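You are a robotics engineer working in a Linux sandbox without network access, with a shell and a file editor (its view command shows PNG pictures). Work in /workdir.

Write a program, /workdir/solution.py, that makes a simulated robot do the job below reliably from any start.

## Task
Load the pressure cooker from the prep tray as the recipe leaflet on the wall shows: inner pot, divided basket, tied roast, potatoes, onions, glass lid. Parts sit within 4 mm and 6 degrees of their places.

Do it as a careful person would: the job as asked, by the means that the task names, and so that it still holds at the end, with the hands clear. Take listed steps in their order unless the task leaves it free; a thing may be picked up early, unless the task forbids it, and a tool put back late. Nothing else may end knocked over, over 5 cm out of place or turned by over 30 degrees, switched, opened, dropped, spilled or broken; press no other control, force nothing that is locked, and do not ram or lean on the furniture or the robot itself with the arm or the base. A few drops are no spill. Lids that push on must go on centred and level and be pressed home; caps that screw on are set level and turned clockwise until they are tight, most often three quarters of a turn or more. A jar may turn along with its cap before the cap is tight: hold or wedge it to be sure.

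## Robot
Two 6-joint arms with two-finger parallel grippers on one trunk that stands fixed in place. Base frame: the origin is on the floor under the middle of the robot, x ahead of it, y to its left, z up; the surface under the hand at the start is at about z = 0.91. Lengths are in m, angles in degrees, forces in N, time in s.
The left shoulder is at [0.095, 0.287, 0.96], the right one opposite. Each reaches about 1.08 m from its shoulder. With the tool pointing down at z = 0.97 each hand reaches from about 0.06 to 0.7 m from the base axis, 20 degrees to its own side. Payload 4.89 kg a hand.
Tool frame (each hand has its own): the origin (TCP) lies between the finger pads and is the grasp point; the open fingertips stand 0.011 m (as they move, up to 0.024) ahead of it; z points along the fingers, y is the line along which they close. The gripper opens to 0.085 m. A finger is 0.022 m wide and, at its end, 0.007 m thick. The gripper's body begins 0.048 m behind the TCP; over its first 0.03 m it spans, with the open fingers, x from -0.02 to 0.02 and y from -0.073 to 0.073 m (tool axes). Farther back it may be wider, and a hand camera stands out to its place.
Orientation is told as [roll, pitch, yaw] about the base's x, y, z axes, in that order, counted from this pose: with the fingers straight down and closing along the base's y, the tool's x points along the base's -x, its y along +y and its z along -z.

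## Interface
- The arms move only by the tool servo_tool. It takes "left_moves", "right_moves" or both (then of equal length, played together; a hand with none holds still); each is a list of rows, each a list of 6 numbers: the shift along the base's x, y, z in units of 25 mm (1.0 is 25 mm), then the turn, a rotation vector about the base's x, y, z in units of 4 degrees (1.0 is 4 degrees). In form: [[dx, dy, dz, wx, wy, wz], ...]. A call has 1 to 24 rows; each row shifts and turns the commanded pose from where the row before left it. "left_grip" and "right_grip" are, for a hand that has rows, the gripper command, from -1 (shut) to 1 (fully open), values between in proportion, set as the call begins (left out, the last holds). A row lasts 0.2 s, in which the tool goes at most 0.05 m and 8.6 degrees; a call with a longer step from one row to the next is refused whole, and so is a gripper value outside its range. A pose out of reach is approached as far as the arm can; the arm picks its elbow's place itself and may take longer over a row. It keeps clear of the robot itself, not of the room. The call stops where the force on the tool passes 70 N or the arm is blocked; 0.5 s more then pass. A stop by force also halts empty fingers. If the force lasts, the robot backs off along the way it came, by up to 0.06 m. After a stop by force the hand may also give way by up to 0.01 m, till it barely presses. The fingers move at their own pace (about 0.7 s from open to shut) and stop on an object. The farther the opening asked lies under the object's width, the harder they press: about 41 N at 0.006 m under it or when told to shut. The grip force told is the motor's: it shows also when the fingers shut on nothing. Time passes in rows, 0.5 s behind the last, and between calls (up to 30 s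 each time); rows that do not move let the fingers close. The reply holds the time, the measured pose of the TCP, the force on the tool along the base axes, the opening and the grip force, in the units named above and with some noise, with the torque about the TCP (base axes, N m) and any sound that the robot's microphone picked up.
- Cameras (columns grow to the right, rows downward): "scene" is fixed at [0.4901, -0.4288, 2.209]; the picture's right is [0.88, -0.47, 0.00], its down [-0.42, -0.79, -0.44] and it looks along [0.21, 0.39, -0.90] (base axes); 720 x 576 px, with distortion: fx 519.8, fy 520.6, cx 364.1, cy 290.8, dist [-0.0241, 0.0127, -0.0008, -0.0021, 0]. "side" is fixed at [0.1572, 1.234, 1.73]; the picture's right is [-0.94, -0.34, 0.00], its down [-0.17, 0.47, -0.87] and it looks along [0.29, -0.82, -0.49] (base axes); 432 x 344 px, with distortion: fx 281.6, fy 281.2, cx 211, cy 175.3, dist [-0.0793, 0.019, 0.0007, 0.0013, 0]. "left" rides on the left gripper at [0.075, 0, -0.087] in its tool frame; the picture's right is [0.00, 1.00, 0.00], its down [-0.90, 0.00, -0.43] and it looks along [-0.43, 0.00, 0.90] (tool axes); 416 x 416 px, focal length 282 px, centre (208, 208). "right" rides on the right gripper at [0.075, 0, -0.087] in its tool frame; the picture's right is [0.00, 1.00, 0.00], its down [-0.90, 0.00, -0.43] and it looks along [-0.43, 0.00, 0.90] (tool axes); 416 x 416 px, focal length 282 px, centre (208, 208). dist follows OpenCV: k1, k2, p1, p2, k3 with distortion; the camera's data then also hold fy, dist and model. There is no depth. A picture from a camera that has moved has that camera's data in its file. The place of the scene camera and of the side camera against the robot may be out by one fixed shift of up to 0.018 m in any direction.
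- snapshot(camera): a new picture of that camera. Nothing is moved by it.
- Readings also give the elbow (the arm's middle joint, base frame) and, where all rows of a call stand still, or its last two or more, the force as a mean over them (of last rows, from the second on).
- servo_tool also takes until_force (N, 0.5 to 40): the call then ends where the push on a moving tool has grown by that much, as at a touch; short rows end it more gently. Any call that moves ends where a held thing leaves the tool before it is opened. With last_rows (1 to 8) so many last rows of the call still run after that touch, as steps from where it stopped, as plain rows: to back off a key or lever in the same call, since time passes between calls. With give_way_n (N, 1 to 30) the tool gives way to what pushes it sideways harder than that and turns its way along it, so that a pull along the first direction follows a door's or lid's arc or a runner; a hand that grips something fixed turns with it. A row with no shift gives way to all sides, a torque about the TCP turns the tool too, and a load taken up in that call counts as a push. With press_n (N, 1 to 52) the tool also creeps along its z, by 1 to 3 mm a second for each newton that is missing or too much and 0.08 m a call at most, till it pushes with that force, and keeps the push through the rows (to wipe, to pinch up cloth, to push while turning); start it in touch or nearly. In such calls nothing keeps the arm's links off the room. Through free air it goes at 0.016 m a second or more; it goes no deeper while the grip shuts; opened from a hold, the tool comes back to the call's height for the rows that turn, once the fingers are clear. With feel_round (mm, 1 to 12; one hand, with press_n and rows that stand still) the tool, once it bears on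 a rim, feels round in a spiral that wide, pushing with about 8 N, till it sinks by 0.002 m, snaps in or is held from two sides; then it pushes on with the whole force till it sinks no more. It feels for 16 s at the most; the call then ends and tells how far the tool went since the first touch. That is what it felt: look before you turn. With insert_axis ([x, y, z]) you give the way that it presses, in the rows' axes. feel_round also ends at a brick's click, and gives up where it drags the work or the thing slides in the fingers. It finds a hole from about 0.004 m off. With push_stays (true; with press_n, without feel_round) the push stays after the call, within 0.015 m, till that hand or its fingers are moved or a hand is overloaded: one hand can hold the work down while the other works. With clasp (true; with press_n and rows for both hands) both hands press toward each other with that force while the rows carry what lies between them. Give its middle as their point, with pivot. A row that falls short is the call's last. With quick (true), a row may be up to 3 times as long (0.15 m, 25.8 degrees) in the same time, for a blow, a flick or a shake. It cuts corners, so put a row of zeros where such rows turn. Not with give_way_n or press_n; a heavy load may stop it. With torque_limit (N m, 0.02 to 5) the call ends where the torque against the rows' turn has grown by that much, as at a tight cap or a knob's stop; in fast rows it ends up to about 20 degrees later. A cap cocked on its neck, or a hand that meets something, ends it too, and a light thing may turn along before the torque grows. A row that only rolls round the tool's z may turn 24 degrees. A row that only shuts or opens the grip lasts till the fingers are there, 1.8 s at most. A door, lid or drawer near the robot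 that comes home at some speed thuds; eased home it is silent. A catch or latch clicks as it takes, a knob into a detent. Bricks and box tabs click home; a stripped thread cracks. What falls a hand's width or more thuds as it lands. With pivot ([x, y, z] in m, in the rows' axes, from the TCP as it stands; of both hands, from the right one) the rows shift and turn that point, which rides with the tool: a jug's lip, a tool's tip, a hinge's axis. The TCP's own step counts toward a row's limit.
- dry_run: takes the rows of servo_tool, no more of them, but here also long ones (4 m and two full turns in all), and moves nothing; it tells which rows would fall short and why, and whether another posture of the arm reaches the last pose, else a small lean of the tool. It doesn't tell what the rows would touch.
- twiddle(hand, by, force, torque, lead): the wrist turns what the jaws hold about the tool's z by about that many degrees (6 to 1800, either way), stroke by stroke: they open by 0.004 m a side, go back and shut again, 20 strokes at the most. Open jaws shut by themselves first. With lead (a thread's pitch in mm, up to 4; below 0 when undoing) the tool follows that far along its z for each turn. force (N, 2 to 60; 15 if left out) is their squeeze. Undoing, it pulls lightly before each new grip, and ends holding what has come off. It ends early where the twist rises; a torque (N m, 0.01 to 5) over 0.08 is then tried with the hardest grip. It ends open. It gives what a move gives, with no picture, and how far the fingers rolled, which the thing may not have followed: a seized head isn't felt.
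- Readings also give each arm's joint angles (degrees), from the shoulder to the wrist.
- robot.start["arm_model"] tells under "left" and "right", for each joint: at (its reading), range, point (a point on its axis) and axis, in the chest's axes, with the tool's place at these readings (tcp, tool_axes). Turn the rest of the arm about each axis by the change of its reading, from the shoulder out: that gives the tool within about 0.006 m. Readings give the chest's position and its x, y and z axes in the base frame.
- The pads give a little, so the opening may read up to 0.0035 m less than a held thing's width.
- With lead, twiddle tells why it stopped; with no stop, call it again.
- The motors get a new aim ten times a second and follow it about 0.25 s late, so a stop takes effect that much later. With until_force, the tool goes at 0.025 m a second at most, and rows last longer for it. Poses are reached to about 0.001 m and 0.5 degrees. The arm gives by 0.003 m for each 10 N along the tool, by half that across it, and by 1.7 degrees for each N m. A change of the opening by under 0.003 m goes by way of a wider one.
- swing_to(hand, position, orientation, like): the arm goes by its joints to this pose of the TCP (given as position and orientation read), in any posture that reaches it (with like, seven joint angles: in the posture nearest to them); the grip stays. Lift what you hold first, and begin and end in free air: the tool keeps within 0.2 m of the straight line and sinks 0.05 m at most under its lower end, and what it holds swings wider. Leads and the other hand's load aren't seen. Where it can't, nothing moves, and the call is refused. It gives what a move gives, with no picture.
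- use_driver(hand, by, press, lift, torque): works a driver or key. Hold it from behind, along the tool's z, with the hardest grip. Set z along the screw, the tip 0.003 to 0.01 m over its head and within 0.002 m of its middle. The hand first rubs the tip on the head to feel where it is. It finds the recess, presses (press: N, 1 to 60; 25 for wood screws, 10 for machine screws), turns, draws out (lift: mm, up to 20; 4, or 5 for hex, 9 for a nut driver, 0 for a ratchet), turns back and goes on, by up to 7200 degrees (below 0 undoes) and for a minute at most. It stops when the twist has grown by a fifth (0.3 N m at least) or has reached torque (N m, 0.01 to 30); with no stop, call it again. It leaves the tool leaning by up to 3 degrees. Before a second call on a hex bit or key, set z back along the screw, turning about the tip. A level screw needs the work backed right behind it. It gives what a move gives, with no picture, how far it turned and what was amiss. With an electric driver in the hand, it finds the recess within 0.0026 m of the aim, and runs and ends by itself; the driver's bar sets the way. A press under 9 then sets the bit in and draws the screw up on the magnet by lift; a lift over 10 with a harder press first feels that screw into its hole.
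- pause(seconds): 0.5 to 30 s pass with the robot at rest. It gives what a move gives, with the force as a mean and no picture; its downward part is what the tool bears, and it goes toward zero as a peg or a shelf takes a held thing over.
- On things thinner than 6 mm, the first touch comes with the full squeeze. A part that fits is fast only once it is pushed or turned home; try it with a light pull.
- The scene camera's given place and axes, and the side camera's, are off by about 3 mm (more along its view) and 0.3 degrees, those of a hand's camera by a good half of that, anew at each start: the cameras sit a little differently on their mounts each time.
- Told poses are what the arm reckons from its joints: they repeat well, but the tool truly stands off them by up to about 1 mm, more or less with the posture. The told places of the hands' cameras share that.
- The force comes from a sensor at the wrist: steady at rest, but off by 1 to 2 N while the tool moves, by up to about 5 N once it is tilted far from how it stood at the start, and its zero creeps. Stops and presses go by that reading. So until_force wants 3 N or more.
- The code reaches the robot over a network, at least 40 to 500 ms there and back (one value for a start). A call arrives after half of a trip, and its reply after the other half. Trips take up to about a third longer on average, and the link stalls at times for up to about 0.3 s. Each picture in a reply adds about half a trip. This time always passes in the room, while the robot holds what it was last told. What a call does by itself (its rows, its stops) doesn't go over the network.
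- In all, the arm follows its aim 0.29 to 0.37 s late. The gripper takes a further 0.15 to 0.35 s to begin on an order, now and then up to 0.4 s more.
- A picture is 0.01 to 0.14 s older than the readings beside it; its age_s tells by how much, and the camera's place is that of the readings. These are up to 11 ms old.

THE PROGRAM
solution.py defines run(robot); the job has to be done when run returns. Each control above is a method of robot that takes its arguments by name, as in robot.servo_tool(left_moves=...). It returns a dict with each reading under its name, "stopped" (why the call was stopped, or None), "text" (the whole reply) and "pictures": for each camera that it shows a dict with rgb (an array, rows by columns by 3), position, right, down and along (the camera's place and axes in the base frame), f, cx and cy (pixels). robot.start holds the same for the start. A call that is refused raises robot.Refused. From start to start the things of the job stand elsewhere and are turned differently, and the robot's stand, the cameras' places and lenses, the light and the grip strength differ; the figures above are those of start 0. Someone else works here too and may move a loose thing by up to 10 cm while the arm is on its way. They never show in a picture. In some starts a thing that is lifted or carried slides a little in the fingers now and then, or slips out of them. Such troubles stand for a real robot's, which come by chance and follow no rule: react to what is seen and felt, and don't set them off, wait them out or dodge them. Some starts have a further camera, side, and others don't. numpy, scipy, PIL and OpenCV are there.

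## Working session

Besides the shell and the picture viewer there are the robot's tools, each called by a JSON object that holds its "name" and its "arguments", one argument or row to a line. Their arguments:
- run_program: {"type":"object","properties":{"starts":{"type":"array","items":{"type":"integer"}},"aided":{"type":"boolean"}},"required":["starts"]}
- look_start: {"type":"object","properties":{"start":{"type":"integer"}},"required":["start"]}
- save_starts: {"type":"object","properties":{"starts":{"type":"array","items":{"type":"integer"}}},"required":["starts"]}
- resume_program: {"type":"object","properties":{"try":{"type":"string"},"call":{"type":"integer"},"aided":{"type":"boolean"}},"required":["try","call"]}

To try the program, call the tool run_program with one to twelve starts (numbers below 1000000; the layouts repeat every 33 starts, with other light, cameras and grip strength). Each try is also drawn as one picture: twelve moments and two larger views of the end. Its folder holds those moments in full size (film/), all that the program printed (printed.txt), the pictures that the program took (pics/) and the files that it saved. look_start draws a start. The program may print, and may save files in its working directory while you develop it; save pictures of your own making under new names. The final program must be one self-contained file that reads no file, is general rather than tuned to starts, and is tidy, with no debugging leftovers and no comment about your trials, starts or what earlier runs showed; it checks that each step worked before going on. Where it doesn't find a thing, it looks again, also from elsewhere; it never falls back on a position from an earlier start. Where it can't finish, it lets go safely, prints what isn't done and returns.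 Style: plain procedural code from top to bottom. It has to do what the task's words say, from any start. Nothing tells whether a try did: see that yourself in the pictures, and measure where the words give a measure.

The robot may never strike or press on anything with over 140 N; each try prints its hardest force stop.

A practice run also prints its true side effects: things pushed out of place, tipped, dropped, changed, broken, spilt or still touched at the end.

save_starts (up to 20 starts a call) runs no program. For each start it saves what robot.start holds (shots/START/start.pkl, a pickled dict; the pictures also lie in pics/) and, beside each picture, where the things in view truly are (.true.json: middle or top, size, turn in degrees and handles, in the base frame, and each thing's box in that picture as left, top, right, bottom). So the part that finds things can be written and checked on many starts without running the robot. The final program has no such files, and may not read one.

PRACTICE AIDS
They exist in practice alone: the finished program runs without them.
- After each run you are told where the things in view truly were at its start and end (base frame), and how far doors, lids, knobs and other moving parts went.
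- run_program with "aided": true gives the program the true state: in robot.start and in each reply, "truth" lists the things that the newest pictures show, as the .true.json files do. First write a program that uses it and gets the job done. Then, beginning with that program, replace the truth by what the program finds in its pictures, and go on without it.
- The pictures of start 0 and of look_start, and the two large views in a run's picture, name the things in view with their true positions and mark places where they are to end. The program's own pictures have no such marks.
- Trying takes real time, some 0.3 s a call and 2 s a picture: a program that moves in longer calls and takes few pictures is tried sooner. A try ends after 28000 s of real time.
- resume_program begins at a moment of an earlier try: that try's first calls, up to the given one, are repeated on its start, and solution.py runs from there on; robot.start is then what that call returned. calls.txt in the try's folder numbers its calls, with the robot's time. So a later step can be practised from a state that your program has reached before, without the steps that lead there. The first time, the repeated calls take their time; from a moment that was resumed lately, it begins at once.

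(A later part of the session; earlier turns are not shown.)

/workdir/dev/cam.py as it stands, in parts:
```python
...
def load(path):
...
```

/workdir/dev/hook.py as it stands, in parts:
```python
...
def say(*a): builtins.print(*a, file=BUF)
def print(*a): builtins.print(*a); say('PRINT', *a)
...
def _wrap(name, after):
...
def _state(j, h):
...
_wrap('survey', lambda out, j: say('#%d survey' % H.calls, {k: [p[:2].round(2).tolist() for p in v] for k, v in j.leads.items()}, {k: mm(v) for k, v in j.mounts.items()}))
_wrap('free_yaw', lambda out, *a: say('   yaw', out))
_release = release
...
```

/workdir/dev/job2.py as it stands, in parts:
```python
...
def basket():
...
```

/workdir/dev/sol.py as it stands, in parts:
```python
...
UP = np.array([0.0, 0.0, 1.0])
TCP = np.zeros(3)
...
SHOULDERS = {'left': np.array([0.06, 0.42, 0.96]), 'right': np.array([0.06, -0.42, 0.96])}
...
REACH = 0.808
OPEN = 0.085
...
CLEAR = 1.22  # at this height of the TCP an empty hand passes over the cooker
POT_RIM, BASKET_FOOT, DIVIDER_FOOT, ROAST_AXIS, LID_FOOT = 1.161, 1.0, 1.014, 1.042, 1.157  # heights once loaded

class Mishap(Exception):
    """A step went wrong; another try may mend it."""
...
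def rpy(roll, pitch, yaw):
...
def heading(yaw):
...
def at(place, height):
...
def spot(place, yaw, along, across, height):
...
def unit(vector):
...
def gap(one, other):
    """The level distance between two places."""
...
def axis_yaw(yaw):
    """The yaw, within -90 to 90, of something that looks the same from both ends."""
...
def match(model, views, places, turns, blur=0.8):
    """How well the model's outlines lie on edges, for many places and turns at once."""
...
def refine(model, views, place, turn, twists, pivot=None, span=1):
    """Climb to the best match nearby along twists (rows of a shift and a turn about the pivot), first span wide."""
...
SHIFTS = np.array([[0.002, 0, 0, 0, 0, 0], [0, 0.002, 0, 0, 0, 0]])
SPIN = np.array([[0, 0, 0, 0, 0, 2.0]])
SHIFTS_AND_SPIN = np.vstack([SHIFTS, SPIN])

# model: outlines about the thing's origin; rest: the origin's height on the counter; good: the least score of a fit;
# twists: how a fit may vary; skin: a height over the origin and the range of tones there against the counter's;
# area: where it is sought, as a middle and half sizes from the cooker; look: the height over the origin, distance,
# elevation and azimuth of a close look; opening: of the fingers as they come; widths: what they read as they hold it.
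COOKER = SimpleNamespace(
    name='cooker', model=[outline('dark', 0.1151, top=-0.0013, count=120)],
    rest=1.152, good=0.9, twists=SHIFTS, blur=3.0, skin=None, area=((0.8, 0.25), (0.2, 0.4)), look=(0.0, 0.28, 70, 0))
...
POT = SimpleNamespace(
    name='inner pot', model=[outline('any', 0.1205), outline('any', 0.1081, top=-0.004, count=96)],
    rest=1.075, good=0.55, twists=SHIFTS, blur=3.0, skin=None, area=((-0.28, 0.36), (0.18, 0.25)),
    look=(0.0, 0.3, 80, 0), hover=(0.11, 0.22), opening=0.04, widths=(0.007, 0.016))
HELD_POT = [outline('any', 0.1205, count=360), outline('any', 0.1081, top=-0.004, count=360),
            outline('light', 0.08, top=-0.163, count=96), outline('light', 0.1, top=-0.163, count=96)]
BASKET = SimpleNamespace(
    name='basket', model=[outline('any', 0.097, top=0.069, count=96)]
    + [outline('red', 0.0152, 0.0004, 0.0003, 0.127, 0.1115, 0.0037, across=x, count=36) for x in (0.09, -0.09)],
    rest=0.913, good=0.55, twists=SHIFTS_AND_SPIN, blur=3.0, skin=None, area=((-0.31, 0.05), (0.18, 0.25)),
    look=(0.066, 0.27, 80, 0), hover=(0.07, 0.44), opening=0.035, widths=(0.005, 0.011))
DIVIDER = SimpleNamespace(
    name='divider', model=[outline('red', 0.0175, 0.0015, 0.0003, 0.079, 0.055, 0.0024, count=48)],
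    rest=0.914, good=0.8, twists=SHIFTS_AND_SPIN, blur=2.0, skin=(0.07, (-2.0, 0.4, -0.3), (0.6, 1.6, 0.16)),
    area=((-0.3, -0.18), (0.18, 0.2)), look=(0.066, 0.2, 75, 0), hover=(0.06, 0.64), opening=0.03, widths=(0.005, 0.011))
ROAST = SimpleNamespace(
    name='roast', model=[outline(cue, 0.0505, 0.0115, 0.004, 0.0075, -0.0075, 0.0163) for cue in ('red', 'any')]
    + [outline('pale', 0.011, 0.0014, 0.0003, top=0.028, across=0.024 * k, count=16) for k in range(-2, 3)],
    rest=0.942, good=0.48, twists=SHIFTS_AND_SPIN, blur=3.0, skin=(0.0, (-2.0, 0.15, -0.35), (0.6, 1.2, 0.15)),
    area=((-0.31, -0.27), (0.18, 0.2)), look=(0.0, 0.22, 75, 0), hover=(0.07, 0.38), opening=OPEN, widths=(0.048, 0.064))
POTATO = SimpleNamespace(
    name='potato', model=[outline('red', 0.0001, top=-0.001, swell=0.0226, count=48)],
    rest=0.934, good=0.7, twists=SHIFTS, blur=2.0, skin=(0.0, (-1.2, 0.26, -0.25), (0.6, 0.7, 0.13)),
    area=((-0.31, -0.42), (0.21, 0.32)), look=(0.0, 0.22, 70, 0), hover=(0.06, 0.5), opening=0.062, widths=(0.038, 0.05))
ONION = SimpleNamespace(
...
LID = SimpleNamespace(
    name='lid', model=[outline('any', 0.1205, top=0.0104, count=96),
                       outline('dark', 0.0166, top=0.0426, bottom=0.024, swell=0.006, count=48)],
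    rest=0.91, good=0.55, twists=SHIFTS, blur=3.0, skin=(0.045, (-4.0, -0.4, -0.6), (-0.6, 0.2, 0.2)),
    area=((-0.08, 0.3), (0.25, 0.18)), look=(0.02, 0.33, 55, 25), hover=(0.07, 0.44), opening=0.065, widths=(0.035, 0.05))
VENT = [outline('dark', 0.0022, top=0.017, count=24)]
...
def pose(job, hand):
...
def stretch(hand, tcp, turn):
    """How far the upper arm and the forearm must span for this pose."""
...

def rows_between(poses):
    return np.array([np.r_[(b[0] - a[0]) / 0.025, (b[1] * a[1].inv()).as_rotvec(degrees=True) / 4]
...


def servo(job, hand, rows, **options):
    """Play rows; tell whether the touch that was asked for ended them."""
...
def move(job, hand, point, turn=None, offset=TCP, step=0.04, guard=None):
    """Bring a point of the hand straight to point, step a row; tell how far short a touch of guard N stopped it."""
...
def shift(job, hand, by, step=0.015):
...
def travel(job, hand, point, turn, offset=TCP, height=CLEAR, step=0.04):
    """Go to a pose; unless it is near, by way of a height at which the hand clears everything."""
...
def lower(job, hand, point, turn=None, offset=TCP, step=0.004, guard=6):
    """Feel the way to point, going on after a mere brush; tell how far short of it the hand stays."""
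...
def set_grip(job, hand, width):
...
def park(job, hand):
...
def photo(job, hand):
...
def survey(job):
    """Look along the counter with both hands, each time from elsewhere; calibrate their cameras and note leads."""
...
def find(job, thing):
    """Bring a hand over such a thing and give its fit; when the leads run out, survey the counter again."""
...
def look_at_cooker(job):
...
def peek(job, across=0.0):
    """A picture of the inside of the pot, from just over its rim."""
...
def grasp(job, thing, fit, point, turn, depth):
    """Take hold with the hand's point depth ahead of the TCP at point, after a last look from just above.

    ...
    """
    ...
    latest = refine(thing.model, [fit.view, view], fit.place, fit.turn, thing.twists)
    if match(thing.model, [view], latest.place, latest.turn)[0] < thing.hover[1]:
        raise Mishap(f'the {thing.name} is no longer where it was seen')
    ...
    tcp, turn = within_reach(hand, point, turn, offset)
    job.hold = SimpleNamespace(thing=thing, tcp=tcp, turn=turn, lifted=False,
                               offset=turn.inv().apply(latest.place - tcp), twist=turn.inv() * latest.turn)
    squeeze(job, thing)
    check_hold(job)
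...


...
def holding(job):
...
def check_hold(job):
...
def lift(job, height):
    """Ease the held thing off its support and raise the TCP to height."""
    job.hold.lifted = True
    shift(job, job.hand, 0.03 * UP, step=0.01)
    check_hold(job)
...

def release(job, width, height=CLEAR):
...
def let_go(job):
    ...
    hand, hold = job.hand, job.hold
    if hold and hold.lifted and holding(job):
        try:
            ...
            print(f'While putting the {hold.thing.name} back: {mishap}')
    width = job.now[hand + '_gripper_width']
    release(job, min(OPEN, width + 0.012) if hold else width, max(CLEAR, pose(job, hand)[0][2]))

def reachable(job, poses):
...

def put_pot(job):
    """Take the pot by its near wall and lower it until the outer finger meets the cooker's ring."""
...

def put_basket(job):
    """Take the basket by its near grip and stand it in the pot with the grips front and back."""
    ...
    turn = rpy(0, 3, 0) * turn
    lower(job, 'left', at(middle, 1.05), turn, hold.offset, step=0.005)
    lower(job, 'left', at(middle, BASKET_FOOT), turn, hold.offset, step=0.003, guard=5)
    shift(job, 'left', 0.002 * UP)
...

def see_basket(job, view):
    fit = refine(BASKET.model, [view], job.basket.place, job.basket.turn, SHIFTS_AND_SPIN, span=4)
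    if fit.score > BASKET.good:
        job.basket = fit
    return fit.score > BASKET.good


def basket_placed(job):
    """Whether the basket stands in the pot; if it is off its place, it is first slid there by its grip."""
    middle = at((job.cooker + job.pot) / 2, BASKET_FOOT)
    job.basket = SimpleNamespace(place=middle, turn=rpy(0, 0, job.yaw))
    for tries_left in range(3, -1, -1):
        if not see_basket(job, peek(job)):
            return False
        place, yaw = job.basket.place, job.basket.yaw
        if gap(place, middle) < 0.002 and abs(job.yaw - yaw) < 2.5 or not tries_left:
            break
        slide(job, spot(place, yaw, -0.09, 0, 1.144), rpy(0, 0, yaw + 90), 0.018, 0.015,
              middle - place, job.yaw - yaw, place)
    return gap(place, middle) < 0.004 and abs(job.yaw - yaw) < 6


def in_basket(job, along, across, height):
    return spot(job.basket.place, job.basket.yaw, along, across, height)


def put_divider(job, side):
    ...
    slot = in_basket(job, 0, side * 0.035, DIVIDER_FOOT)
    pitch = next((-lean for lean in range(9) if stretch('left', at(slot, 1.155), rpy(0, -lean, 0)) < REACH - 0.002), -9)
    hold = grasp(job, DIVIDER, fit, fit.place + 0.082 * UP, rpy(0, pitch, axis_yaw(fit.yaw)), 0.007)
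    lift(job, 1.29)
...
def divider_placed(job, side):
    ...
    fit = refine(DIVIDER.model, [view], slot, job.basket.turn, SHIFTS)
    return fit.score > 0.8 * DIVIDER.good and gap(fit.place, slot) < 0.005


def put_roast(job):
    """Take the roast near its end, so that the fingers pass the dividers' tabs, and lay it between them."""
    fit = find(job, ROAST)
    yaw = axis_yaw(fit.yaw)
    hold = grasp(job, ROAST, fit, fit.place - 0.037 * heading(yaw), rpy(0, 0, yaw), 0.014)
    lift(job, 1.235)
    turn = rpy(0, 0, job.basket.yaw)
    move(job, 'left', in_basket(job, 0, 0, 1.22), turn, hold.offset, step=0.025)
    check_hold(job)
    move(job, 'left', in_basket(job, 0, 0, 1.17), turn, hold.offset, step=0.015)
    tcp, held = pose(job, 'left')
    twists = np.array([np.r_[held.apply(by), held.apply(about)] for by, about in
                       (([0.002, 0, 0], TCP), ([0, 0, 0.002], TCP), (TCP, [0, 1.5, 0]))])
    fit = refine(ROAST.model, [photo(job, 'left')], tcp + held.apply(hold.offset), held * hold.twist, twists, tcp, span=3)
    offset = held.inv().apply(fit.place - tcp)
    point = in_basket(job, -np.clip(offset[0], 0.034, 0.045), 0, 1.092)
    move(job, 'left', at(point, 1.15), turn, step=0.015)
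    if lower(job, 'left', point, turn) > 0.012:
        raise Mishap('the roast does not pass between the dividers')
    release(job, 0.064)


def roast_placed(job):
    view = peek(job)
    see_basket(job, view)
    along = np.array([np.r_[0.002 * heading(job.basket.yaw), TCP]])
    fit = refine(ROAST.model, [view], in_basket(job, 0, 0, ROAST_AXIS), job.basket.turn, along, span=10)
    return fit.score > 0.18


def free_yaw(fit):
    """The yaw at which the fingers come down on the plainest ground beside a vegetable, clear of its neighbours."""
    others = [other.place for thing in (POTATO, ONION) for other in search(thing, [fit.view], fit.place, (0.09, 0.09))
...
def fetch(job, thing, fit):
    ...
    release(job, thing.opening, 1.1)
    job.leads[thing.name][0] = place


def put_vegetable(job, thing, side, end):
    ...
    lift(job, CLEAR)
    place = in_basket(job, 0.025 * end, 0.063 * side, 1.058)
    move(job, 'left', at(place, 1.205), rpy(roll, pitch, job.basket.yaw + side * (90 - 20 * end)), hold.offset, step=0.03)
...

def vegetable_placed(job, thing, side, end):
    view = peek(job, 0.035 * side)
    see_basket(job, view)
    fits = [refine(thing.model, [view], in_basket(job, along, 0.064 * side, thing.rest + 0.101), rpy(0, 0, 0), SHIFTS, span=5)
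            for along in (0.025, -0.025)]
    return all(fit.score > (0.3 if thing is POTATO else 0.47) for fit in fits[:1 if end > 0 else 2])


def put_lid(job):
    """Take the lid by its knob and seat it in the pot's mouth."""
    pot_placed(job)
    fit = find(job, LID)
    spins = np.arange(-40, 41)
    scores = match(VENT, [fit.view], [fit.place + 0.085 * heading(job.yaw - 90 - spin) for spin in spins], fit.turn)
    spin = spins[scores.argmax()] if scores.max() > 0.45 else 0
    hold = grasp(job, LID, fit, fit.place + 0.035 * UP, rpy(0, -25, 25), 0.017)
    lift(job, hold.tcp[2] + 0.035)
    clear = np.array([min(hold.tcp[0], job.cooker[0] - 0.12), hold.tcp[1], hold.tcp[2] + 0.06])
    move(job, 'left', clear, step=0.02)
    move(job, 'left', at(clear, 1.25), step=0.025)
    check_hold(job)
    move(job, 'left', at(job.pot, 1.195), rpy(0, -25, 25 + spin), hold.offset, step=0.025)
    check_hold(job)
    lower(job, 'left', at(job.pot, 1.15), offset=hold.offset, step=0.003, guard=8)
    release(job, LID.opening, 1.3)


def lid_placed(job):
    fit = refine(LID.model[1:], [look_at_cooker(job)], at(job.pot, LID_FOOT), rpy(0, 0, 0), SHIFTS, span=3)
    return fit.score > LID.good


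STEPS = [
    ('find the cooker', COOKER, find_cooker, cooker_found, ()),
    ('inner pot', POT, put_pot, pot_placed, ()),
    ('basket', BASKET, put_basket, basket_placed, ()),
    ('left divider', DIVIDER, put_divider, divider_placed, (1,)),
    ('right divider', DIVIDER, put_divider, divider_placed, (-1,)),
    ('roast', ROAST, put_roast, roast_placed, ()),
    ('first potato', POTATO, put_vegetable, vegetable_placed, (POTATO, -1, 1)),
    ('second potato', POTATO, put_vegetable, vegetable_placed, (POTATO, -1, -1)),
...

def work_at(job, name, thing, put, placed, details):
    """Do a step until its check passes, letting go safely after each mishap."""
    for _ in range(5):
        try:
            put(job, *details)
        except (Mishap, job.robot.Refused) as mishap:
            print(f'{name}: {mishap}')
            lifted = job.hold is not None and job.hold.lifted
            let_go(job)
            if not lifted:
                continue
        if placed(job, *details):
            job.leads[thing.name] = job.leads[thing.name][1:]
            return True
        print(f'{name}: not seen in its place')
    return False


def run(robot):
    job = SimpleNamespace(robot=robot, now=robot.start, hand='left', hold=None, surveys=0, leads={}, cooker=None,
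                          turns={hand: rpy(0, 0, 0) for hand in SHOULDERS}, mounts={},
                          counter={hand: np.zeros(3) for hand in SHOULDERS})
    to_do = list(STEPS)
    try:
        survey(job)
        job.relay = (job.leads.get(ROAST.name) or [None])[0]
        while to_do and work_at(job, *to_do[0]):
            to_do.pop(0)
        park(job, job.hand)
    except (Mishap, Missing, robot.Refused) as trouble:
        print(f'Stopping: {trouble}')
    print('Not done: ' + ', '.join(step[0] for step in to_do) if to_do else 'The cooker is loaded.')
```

```bash
cd /workdir && cp dev/sol.py dev/sol_016.py && python3 - <<'EOF'
s=open('dev/sol.py').read()
def rep(a,b,n=1):
    global s
    assert s.count(a)>=1,a
    assert n==0 or s.count(a)==n,(a,s.count(a))
    s=s.replace(a,b)
def between(a,b,new):
    global s
    i=s.index(a); j=s.index(b,i); s=s[:i]+new+s[j:]

rep("POT_RIM, BASKET_FOOT, DIVIDER_FOOT, ROAST_AXIS, LID_FOOT = 1.161, 1.0, 1.014, 1.042, 1.157  # heights once loaded",
    "POT_RIM, BASKET_FOOT, DIVIDER_FOOT, ROAST_AXIS, LID_FOOT = 1.161, 1.0, 1.014, 1.042, 1.1545  # heights once loaded\n"
    "FACET = 18  # the pot's wall and the lid's skirt have flats this many degrees apart")
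between("# model: outlines about","COOKER = Simple",
'''# model: outlines about the thing's origin; rest: the origin's height on the counter; good: the least score of a fit;
# twists: how a fit may vary; blur: of the first search, in pixels; skin: a height over the origin and the range of
# tones there against the counter's; area: where it is sought, as a middle and half sizes from the cooker; look: the
# height over the origin, distance, elevation and azimuth of a close look; hover: the height of the last look and the
# share of its score that the fit must keep there; opening: of the fingers as they come; widths: as they hold it.
''')
for a,b in (('(0.11, 0.22)','(0.11, 0.17)'),('hover=(0.07, 0.44)','hover=(0.07, 0.6)'),('(0.06, 0.64)','(0.06, 0.6)'),('(0.07, 0.38)','(0.07, 0.6)'),('hover=(0.06, 0.5)','hover=(0.06, 0.6)')): rep(a,b,0)
rep("< thing.hover[1]:","< thing.hover[1] * fit.score:")
rep("""    job.hold = SimpleNamespace(thing=thing, tcp=tcp, turn=turn, lifted=False,
                               offset=turn.inv().apply(latest.place - tcp), twist=turn.inv() * latest.turn)""",
"""    job.hold = SimpleNamespace(thing=thing, tcp=tcp, turn=turn, offset=turn.inv().apply(latest.place - tcp),
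                               twist=turn.inv() * latest.turn)""")
rep("    job.hold.lifted = True\n","    job.lifted = True\n")
rep("if hold and hold.lifted and holding(job):","if hold and job.lifted and holding(job):")
rep("""    width = job.now[hand + '_gripper_width']
    release(job, min(OPEN, width + 0.012) if hold else width, max(CLEAR, pose(job, hand)[0][2]))""",
"""    width = job.now[hand + '_gripper_width'] + 0.012 * (job.now[hand + '_grip_force'] > 5)
    release(job, min(OPEN, width), max(CLEAR, pose(job, hand)[0][2]))""")
rep('''def rows_between(poses):''','''def least_pitch(point, yaw, offset=TCP):
    """The pitch nearest to upright at which the left hand brings its offset to point."""
    turns = {pitch: rpy(0, pitch, yaw) for pitch in range(0, -40, -1)}
    return next((pitch for pitch, turn in turns.items()
                 if stretch('left', point - turn.apply(offset), turn) < REACH - 0.002), -40)


def rows_between(poses):''')

between("def put_pot(job):","def put_basket(job):",'''def note_miss(job, thing, miss, turned=0.0):
    """Keep, for the report at the end, how far a thing stays off its place."""
    job.flaws.pop(job.step if thing is not POT else POT.name, None)
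    if miss > 0.004 or abs(turned) > 6:
        job.flaws[job.step if thing is not POT else POT.name] = f'{miss * 1000:.0f} mm and {abs(turned):.0f} degrees off'


def pot_grip(fit, azimuth):
    """Where the fingertips go, and the hand's turn, for the pot's wall on the side that faces away from azimuth."""
    turn = rpy(-11.5, 0, 90 + azimuth)
    return fit.place - 0.051 * UP - 0.11 * heading(azimuth) - turn.apply([0, 0.005, 0]), turn


def put_pot(job):
    """Take the pot by a flat of its near wall and lower it until the outer finger meets the cooker's ring."""
    fit = find(job, POT)
    for middle in range(0, -60, -FACET):
        point, turn = pot_grip(fit, middle)
        if reachable(job, [(point + turn.apply(back * UP), turn) for back in (0.15, 0.024)]):
            break
    for azimuth in (middle, middle - FACET / 3, middle - 2 * FACET / 3):
        if job.hold:
            release(job, POT.opening, 1.13)
        hold = grasp(job, POT, fit, *pot_grip(fit, azimuth), 0.024)
        if job.now['left_gripper_width'] < 0.0107:
            break
    tcp, turn = pose(job, 'left')
    swung = refine(HELD_POT, [photo(job, 'left')], at(tcp + 0.109 * heading(azimuth), POT.rest), fit.turn,
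                   line(azimuth + 90), span=5)
    hold.offset[0] = turn.inv().apply(swung.place - tcp)[0]
    lift(job, 1.315)
    turn = rpy(-11.5, 0, 90 + job.yaw - FACET / 2)
    move(job, 'left', np.array([min(tcp[0], job.cooker[0] - 0.11), job.cooker[1], 1.315]), turn, step=0.025)
    check_hold(job)
    bottom = hold.offset + hold.twist.apply([0.0, 0.0, -0.165])
    move(job, 'left', job.cooker + 0.025 * UP, turn, bottom, step=0.02)
    if lower(job, 'left', job.cooker - 0.08 * UP, turn, bottom, step=0.005) > 0.005:
        raise Mishap('the pot catches on the cooker')
    move(job, 'left', job.cooker - 0.15 * UP, turn, bottom, step=0.003, guard=5)
    shift(job, 'left', 0.002 * UP)
    for width in np.arange(0.0135, 0.036, 0.0035):
        set_grip(job, 'left', width)
    release(job, 0.04)


def pot_placed(job):
    """Whether the pot is in the cooker; if it is off the middle, it is first slid there by its rim."""
    azimuth = job.yaw - FACET / 2
    for tries_left in range(3, -1, -1):
        fit = refine(POT.model, [look_at_cooker(job)], at(job.cooker, POT_RIM), rpy(0, 0, 0), SHIFTS, span=4)
        if fit.score < 0.9:
            return False
        job.pot = fit.place
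        if gap(job.pot, job.cooker) < 0.0014 or not tries_left:
            break
        slide(job, at(job.pot - 0.111 * heading(azimuth), 1.178), rpy(0, 0, 90 + azimuth), 0.03, job.pot, job.cooker)
    note_miss(job, POT, gap(job.pot, job.cooker))
    return True


def slide(job, tcp, turn, opening, place, goal, spin=0.0):
    """Pinch a thing that stands in the cooker, ease its weight, and shift its middle from place to goal with a spin."""
    offset = turn.inv().apply(at(place, tcp[2]) - tcp)
    travel(job, 'left', at(tcp, 1.2), turn)
    set_grip(job, 'left', opening)
    if lower(job, 'left', tcp, step=0.005, guard=8) < 0.003:
        set_grip(job, 'left', 0.0)
        move(job, 'left', at(place, tcp[2] + 0.002), turn, offset)
        move(job, 'left', at(goal, tcp[2] + 0.002), rpy(0, 0, spin) * turn, offset, step=0.002)
        move(job, 'left', at(goal, tcp[2]), offset=offset)
    release(job, opening)


''')
rep("SHIFTS_AND_SPIN = np.vstack([SHIFTS, SPIN])\n",'''SHIFTS_AND_SPIN = np.vstack([SHIFTS, SPIN])


def line(yaw):
    """The twists of a fit that may only shift along yaw."""
    return np.array([np.r_[0.002 * heading(yaw), 0, 0, 0]])

''')
rep("""    lower(job, 'left', at(middle, 1.05), turn, hold.offset, step=0.005)
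    lower(job, 'left', at(middle, BASKET_FOOT), turn""","""    lower(job, 'left', spot(middle, job.yaw, -0.001, 0, 1.05), turn, hold.offset, step=0.005)
    lower(job, 'left', spot(middle, job.yaw, -0.001, 0, BASKET_FOOT), turn""")
between("def see_basket(job, view):","def in_basket(",'''def see_basket(job, view):
    fit = refine(BASKET.model, [view], job.basket.place, job.basket.turn, SHIFTS_AND_SPIN, span=4)
    if fit.score > 0.72:
        job.basket = fit
    return fit is job.basket


def basket_placed(job):
    """Whether the basket stands in the pot; if it is off its place, it is first slid there by its far grip's ends."""
    middle = at((job.cooker + job.pot) / 2, BASKET_FOOT)
    job.basket = SimpleNamespace(place=middle, turn=rpy(0, 0, job.yaw))
    for tries_left in range(3, -1, -1):
        if not see_basket(job, peek(job)):
            return False
        place, yaw = job.basket.place, job.basket.yaw
        if gap(place, middle) < 0.0016 and abs(job.yaw - yaw) < 2 or not tries_left:
            break
        tips = in_basket(job, 0.085 - max(0, (place - middle) @ heading(yaw)), 0, 1.118)
        turn = rpy(0, min(-10, least_pitch(tips + 0.01 * heading(yaw), yaw, -0.022 * UP)), yaw)
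        slide(job, tips + turn.apply(0.022 * UP), turn, 0.048, place, middle, job.yaw - yaw)
    note_miss(job, BASKET, gap(place, job.cooker), job.yaw - yaw)
    return True


''')
rep("""    pitch = next((-lean for lean in range(9) if stretch('left', at(slot, 1.155), rpy(0, -lean, 0)) < REACH - 0.002), -9)
""","""    pitch = max(-9, least_pitch(at(slot, 1.155), 0))
""")
rep("""    return fit.score > 0.8 * DIVIDER.good and gap(fit.place, slot) < 0.005
""","""    note_miss(job, DIVIDER, gap(fit.place, slot))
    return fit.score > 0.8 * DIVIDER.good and gap(fit.place, slot) < 0.007
""")
between("def put_roast(job):","def free_yaw(",'''def put_roast(job):
    """Take the roast by its middle, lower it between the dividers' tabs and let it slide home between their plates."""
    fit = find(job, ROAST)
    if job.relay is None:
        excess = max(0, gap(fit.place, SHOULDERS['left']) - 0.78)
        job.relay = fit.place + excess * unit(SHOULDERS['left'] - fit.place)
    hold = grasp(job, ROAST, fit, fit.place, rpy(0, 0, axis_yaw(fit.yaw)), 0.01)
    lift(job, 1.235)
    turn = rpy(0, 0, job.basket.yaw)
    move(job, 'left', in_basket(job, 0, 0, 1.22), turn, hold.offset, step=0.025)
    check_hold(job)
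    move(job, 'left', in_basket(job, 0, 0, 1.15), turn, hold.offset, step=0.015)
    tcp, held = pose(job, 'left')
    twists = np.array([np.r_[held.apply(by), held.apply(about)] for by, about in
                       (([0.002, 0, 0], TCP), ([0, 0, 0.002], TCP), (TCP, [0, 1.5, 0]))])
    fit = refine(ROAST.model, [photo(job, 'left')], tcp + held.apply(hold.offset), held * hold.twist, twists, span=3)
    slid = held.inv().apply(fit.place - tcp)[0] if fit.score > 0.2 else 0.0
    if lower(job, 'left', in_basket(job, -slid, 0, 1.1175), turn) > 0.006:
        raise Mishap('the roast does not pass between the dividers')
    release(job, 0.064)


def roast_placed(job):
    view = peek(job)
    see_basket(job, view)
    place = in_basket(job, 0, 0, ROAST_AXIS)
    fit = refine(ROAST.model, [view], place, job.basket.turn, line(job.basket.yaw), span=10)
    note_miss(job, ROAST, gap(fit.place, place))
    return fit.score > 0.18


''')
rep("""    job.leads[thing.name][0] = place
""","""    job.leads[thing.name][0], job.lifted = place, False
""")
rep("place = in_basket(job, 0.025 * end, 0.063 * side, 1.058)","place = in_basket(job, 0.026 if end > 0 else min(-0.025, job.first_along - 0.0515), 0.064 * side, 1.056)")
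between("def vegetable_placed(","STEPS = [",'''def vegetable_placed(job, thing, side, end):
    view = peek(job, 0.035 * side)
    see_basket(job, view)
    places = [in_basket(job, along, 0.064 * side, thing.rest + 0.101) for along in (0.025, -0.025)[:1 if end > 0 else 2]]
    fits = [refine(thing.model, [view], place, rpy(0, 0, 0), SHIFTS, span=6) for place in places]
    job.first_along = (fits[0].place - job.basket.place) @ heading(job.basket.yaw)
    return all(fit.score > (0.3 if thing is POTATO else 0.47) for fit in fits)


def take_lid(job, fit):
    return grasp(job, LID, fit, fit.place + 0.035 * UP, rpy(0, -25, 25), 0.017)


def vent_spin(job, fit):
    """The turn that brings the lid's vent to the cooker's right, where the lid's flats face the pot's."""
    spins = np.arange(-40, 41)
    scores = match(VENT, [fit.view], [fit.place + 0.085 * heading(job.yaw - 90 - spin) for spin in spins], fit.turn)
    return spins[scores.argmax()] if scores.max() > 0.45 else 0


def press_down(job, rows):
    """Play rows with a light push downward; give the height of the TCP after them."""
    for first in range(0, len(rows), 24):
        servo(job, 'left', rows[first:first + 24], press_n=8, insert_axis=[0, 0, -1])
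    return pose(job, 'left')[0][2]


def seat_lid(job, turn):
    """Feel the height of the pot's rim, then stir the held lid about on it, at several turns, until it sinks in."""
    offset, still = job.hold.offset, np.zeros((8, 6))
    aside = job.pot + 0.01 * turn.apply([0, 1, 0])
    move(job, 'left', at(aside, POT_RIM + 0.015), turn, offset, step=0.01)
    check_hold(job)
    lower(job, 'left', at(aside, POT_RIM - 0.005), turn, offset, step=0.003, guard=5)
    on_rim = pose(job, 'left')[0][2]
    stir = rows_between([(0.0028 * sway * heading(30 * n), rpy(0, 0, 2 * sway * np.sin(0.4 * n)))
                         for n, sway in enumerate(np.sin(np.linspace(0, np.pi, 49)))])
    for spin in FACET * np.array([0, 0.25, -0.25, 0.5]):
        move(job, 'left', at(pose(job, 'left')[0], on_rim + 0.005), step=0.004)
        turned = rpy(0, 0, spin) * turn
        move(job, 'left', at(job.pot - turned.apply(offset), on_rim + 0.003), turned, step=0.004)
        job.lid_sunk = any(press_down(job, rows) < on_rim - 0.0045 for rows in (still, stir))
        if job.lid_sunk:
            break
    release(job, LID.opening, 1.3)


def put_lid(job):
    """Take the lid by its knob and seat it in the pot's mouth."""
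    pot_placed(job)
    fit = find(job, LID)
    spin = vent_spin(job, fit)
    hold = take_lid(job, fit)
    lift(job, hold.tcp[2] + 0.035)
    clear = np.array([min(hold.tcp[0], job.cooker[0] - 0.12), hold.tcp[1], hold.tcp[2] + 0.06])
    move(job, 'left', clear, step=0.02)
    move(job, 'left', at(clear, 1.25), step=0.025)
    check_hold(job)
    move(job, 'left', at(job.pot, 1.195), rpy(0, 0, spin) * hold.turn, hold.offset, step=0.025)
    seat_lid(job, job.turns['left'])


def lid_placed(job):
    """Whether the lid is on the pot; if it has not sunk in, it is first taken and seated again."""
    for tries_left in range(2, -1, -1):
        view = look_at_cooker(job)
        start = at(job.pot, LID_FOOT if job.lid_sunk else POT_RIM - 0.001)
        fit = refine(LID.model[1:], [view], start, rpy(0, 0, 0), SHIFTS, span=8)
        if fit.score < LID.good:
            return False
        if job.lid_sunk or not tries_left:
            break
        fit.view = view
        turn = rpy(0, 0, vent_spin(job, fit)) * take_lid(job, fit).turn
        shift(job, 'left', 0.015 * UP, step=0.005)
        seat_lid(job, turn)
    note_miss(job, LID, np.linalg.norm(fit.place - at(job.cooker, LID_FOOT)))
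    return True


''')
between("def work_at(","def run(robot):",'''def work_at(job, name, thing, put, placed, details):
    """Do a step until its check passes, letting go safely after each mishap; what was lifted is looked for first."""
    job.step, job.lifted = name, False
    for _ in range(8):
        try:
            if not job.lifted:
                put(job, *details)
            if placed(job, *details):
                job.leads[thing.name] = job.leads[thing.name][1:]
                return True
            print(f'{name}: not seen in its place')
            job.lifted = False
        except (Mishap, job.robot.Refused) as mishap:
            print(f'{name}: {mishap}')
            let_go(job)
    return False


''')
s=s[:s.index("def run(robot):")]+'''def run(robot):
    job = SimpleNamespace(robot=robot, now=robot.start, hand='left', hold=None, surveys=0, leads={}, flaws={},
                          cooker=None, relay=None, lid_sunk=False, mounts={},
                          turns={hand: rpy(0, 0, 0) for hand in SHOULDERS},
                          counter={hand: np.zeros(3) for hand in SHOULDERS})
    to_do = list(STEPS)
    try:
        survey(job)
        while to_do and work_at(job, *to_do[0]):
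            to_do.pop(0)
        park(job, job.hand)
    except (Mishap, Missing, robot.Refused) as trouble:
        print(f'Stopping: {trouble}')
    for name, flaw in job.flaws.items():
        print(f'{name}: {flaw}')
    print('Not done: ' + ', '.join(step[0] for step in to_do) if to_do else 'The cooker is loaded.')
'''
open('dev/sol.py','w').write(s)
h=open('dev/hook.py').read()
h=h.replace("_wrap('free_yaw'","_wrap('press_down', lambda out, j, rows: say('   press', len(rows), _state(j, 'left')))\n_wrap('vent_spin', lambda out, *a: say('   vent', out))\n_wrap('free_yaw'")
open('dev/hook.py','w').write(h)
EOF
python3 -m pyflakes dev/sol.py 2>&1 | head; cat dev/sol.py dev/hook.py > solution.py; python3 -c "import solution"
cat > dev/res.py <<'EOF'
# final state of each try of a run, from the logged truth: python3 dev/res.py 025
import sys,glob,pickle,re,numpy as np
from scipy.spatial.transform import Rotation as R
for d in sorted(glob.glob('/workdir/runs/%s_*'%sys.argv[1]),key=lambda d:int(d.split('start')[-1])):
    L=pickle.load(open(d+'/log.pkl','rb')); c=None; last={}
    for e in L:
        g={}
        for x in e['truth']:
            if x['name']=='pressure cooker': c=x
            g.setdefault(x['name'],[]).append(x)
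        for n,v in g.items():
            v=[x for x in v if c and np.hypot(*(np.array(x['centre'])-c['centre'])[:2])<0.12]
            if v and len(v)>=len(last.get(n,[])): last[n]=v
    psi=c['yaw']+90; out=[]
    for n,z,y0 in (('inner pot',1.078,None),('roasting basket',1.065,90),('basket divider',1.055,90),('tied roast',1.042,0),('red potato',1.035,None),('white onion',1.036,None),('glass lid',1.179,90)):
        for x in last.get(n,[]):
            p=R.from_euler('z',-psi,degrees=True).apply(np.array(x['centre'])-[*c['centre'][:2],z])*1000
            if n=='basket divider': p[1]-=35*np.sign(p[1])
            if n[:3] in('red','whi'): p[:2]-=np.sign(p[:2])*[25,64]
            s='%s(%d,%d%s)'%({'inn':'pot','roa':'bask','bas':'div','tie':'roast','red':'p','whi':'o','gla':'lid'}[n[:3]],*np.round(p[:2]),',z%d'%round(p[2]) if abs(p[2])>1.4 else '')
            if y0 is not None:
                a=(x['yaw']-psi-y0+90)%180-90
                if abs(a)>=2: s+='y%d'%a
            if n=='inner pot': s+='f%d'%((x['yaw']-psi+90+9)%18-9)
            if x['tilt'] and n[:3] not in('red','whi'): s+='t%d'%x['tilt']
            out.append(s+('!' if np.linalg.norm(p)>4.01 else ''))
    N=open(d+'/notes.txt').read()
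    print(d.split('start')[-1],' '.join(out),'| slides',N.count('release release<slide'),'stirs',N.count('press 48'),'| thud' if 'hud' in N else '')
EOF
python3 dev/res.py 016
```

```text
python3.13: No module named pyflakes
0 pot(-5,-1)f-7! bask(-4,-2)! div(-2,-2) div(-2,-3) roast(-76,-3,z140)t155! | slides 0 stirs 0 
3 pot(-1,0)f-7 bask(3,1) div(4,1) div(4,1)! roast(-1,1)y2 p(3,1) p(-4,5)! o(4,-3)! o(0,1) lid(-1,-2,z5)t2! | slides 5 stirs 0 
6 pot(-2,5)f-7! | slides 3 stirs 0 
21 pot(0,1)f-7 bask(4,2)! div(4,2)! div(4,3)! roast(-6,4)y3! p(2,2) p(-8,8)! o(11,1)! o(0,1) lid(1,1,z6)t1! | slides 8 stirs 0 
```

```bash
cd /workdir && ls && ls dev runs | head -80 && wc -l dev/sol.py dev/hook.py solution.py
```

```text
dev
pics
runs
shots
solution.py
start0
view
dev:
base.py
c2.py
cam.py
clear.py
e1.py
e2.py
e3.py
e4.py
griprect.py
h.py
h2.py
hook.py
job1.py
job2.py
kin.py
leaf.py
leaf2.py
lib.py
lm.py
meas.py
models.py
mont.py
mounts.pkl
n.sh
ov.py
res.py
shape.py
sol.py
sol_016.py
st.py
t1.py
t10.py
t11.py
t12.py
t13.py
t14.py
t15.py
t16.py
t17.py
t18.py
t19.py
t2.py
t3.py
t4.py
t5.py
t6.py
t7.py
t8.py
t9.py
tmp_map.py
vegstat.py
vis.py
x1.py
x2.py
x3.py

runs:
003_start4
004_start0
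005_start0
006_start0
007_start0
008_start10
009_start0
010_start1
010_start2
010_start3
010_start5
010_start6
010_start7
011_start1
011_start10
011_start13
011_start17
011_start21
011_start24
011_start27
011_start3
011_start31
   979 dev/sol.py
    67 dev/hook.py
  1046 solution.py
  2092 total
```

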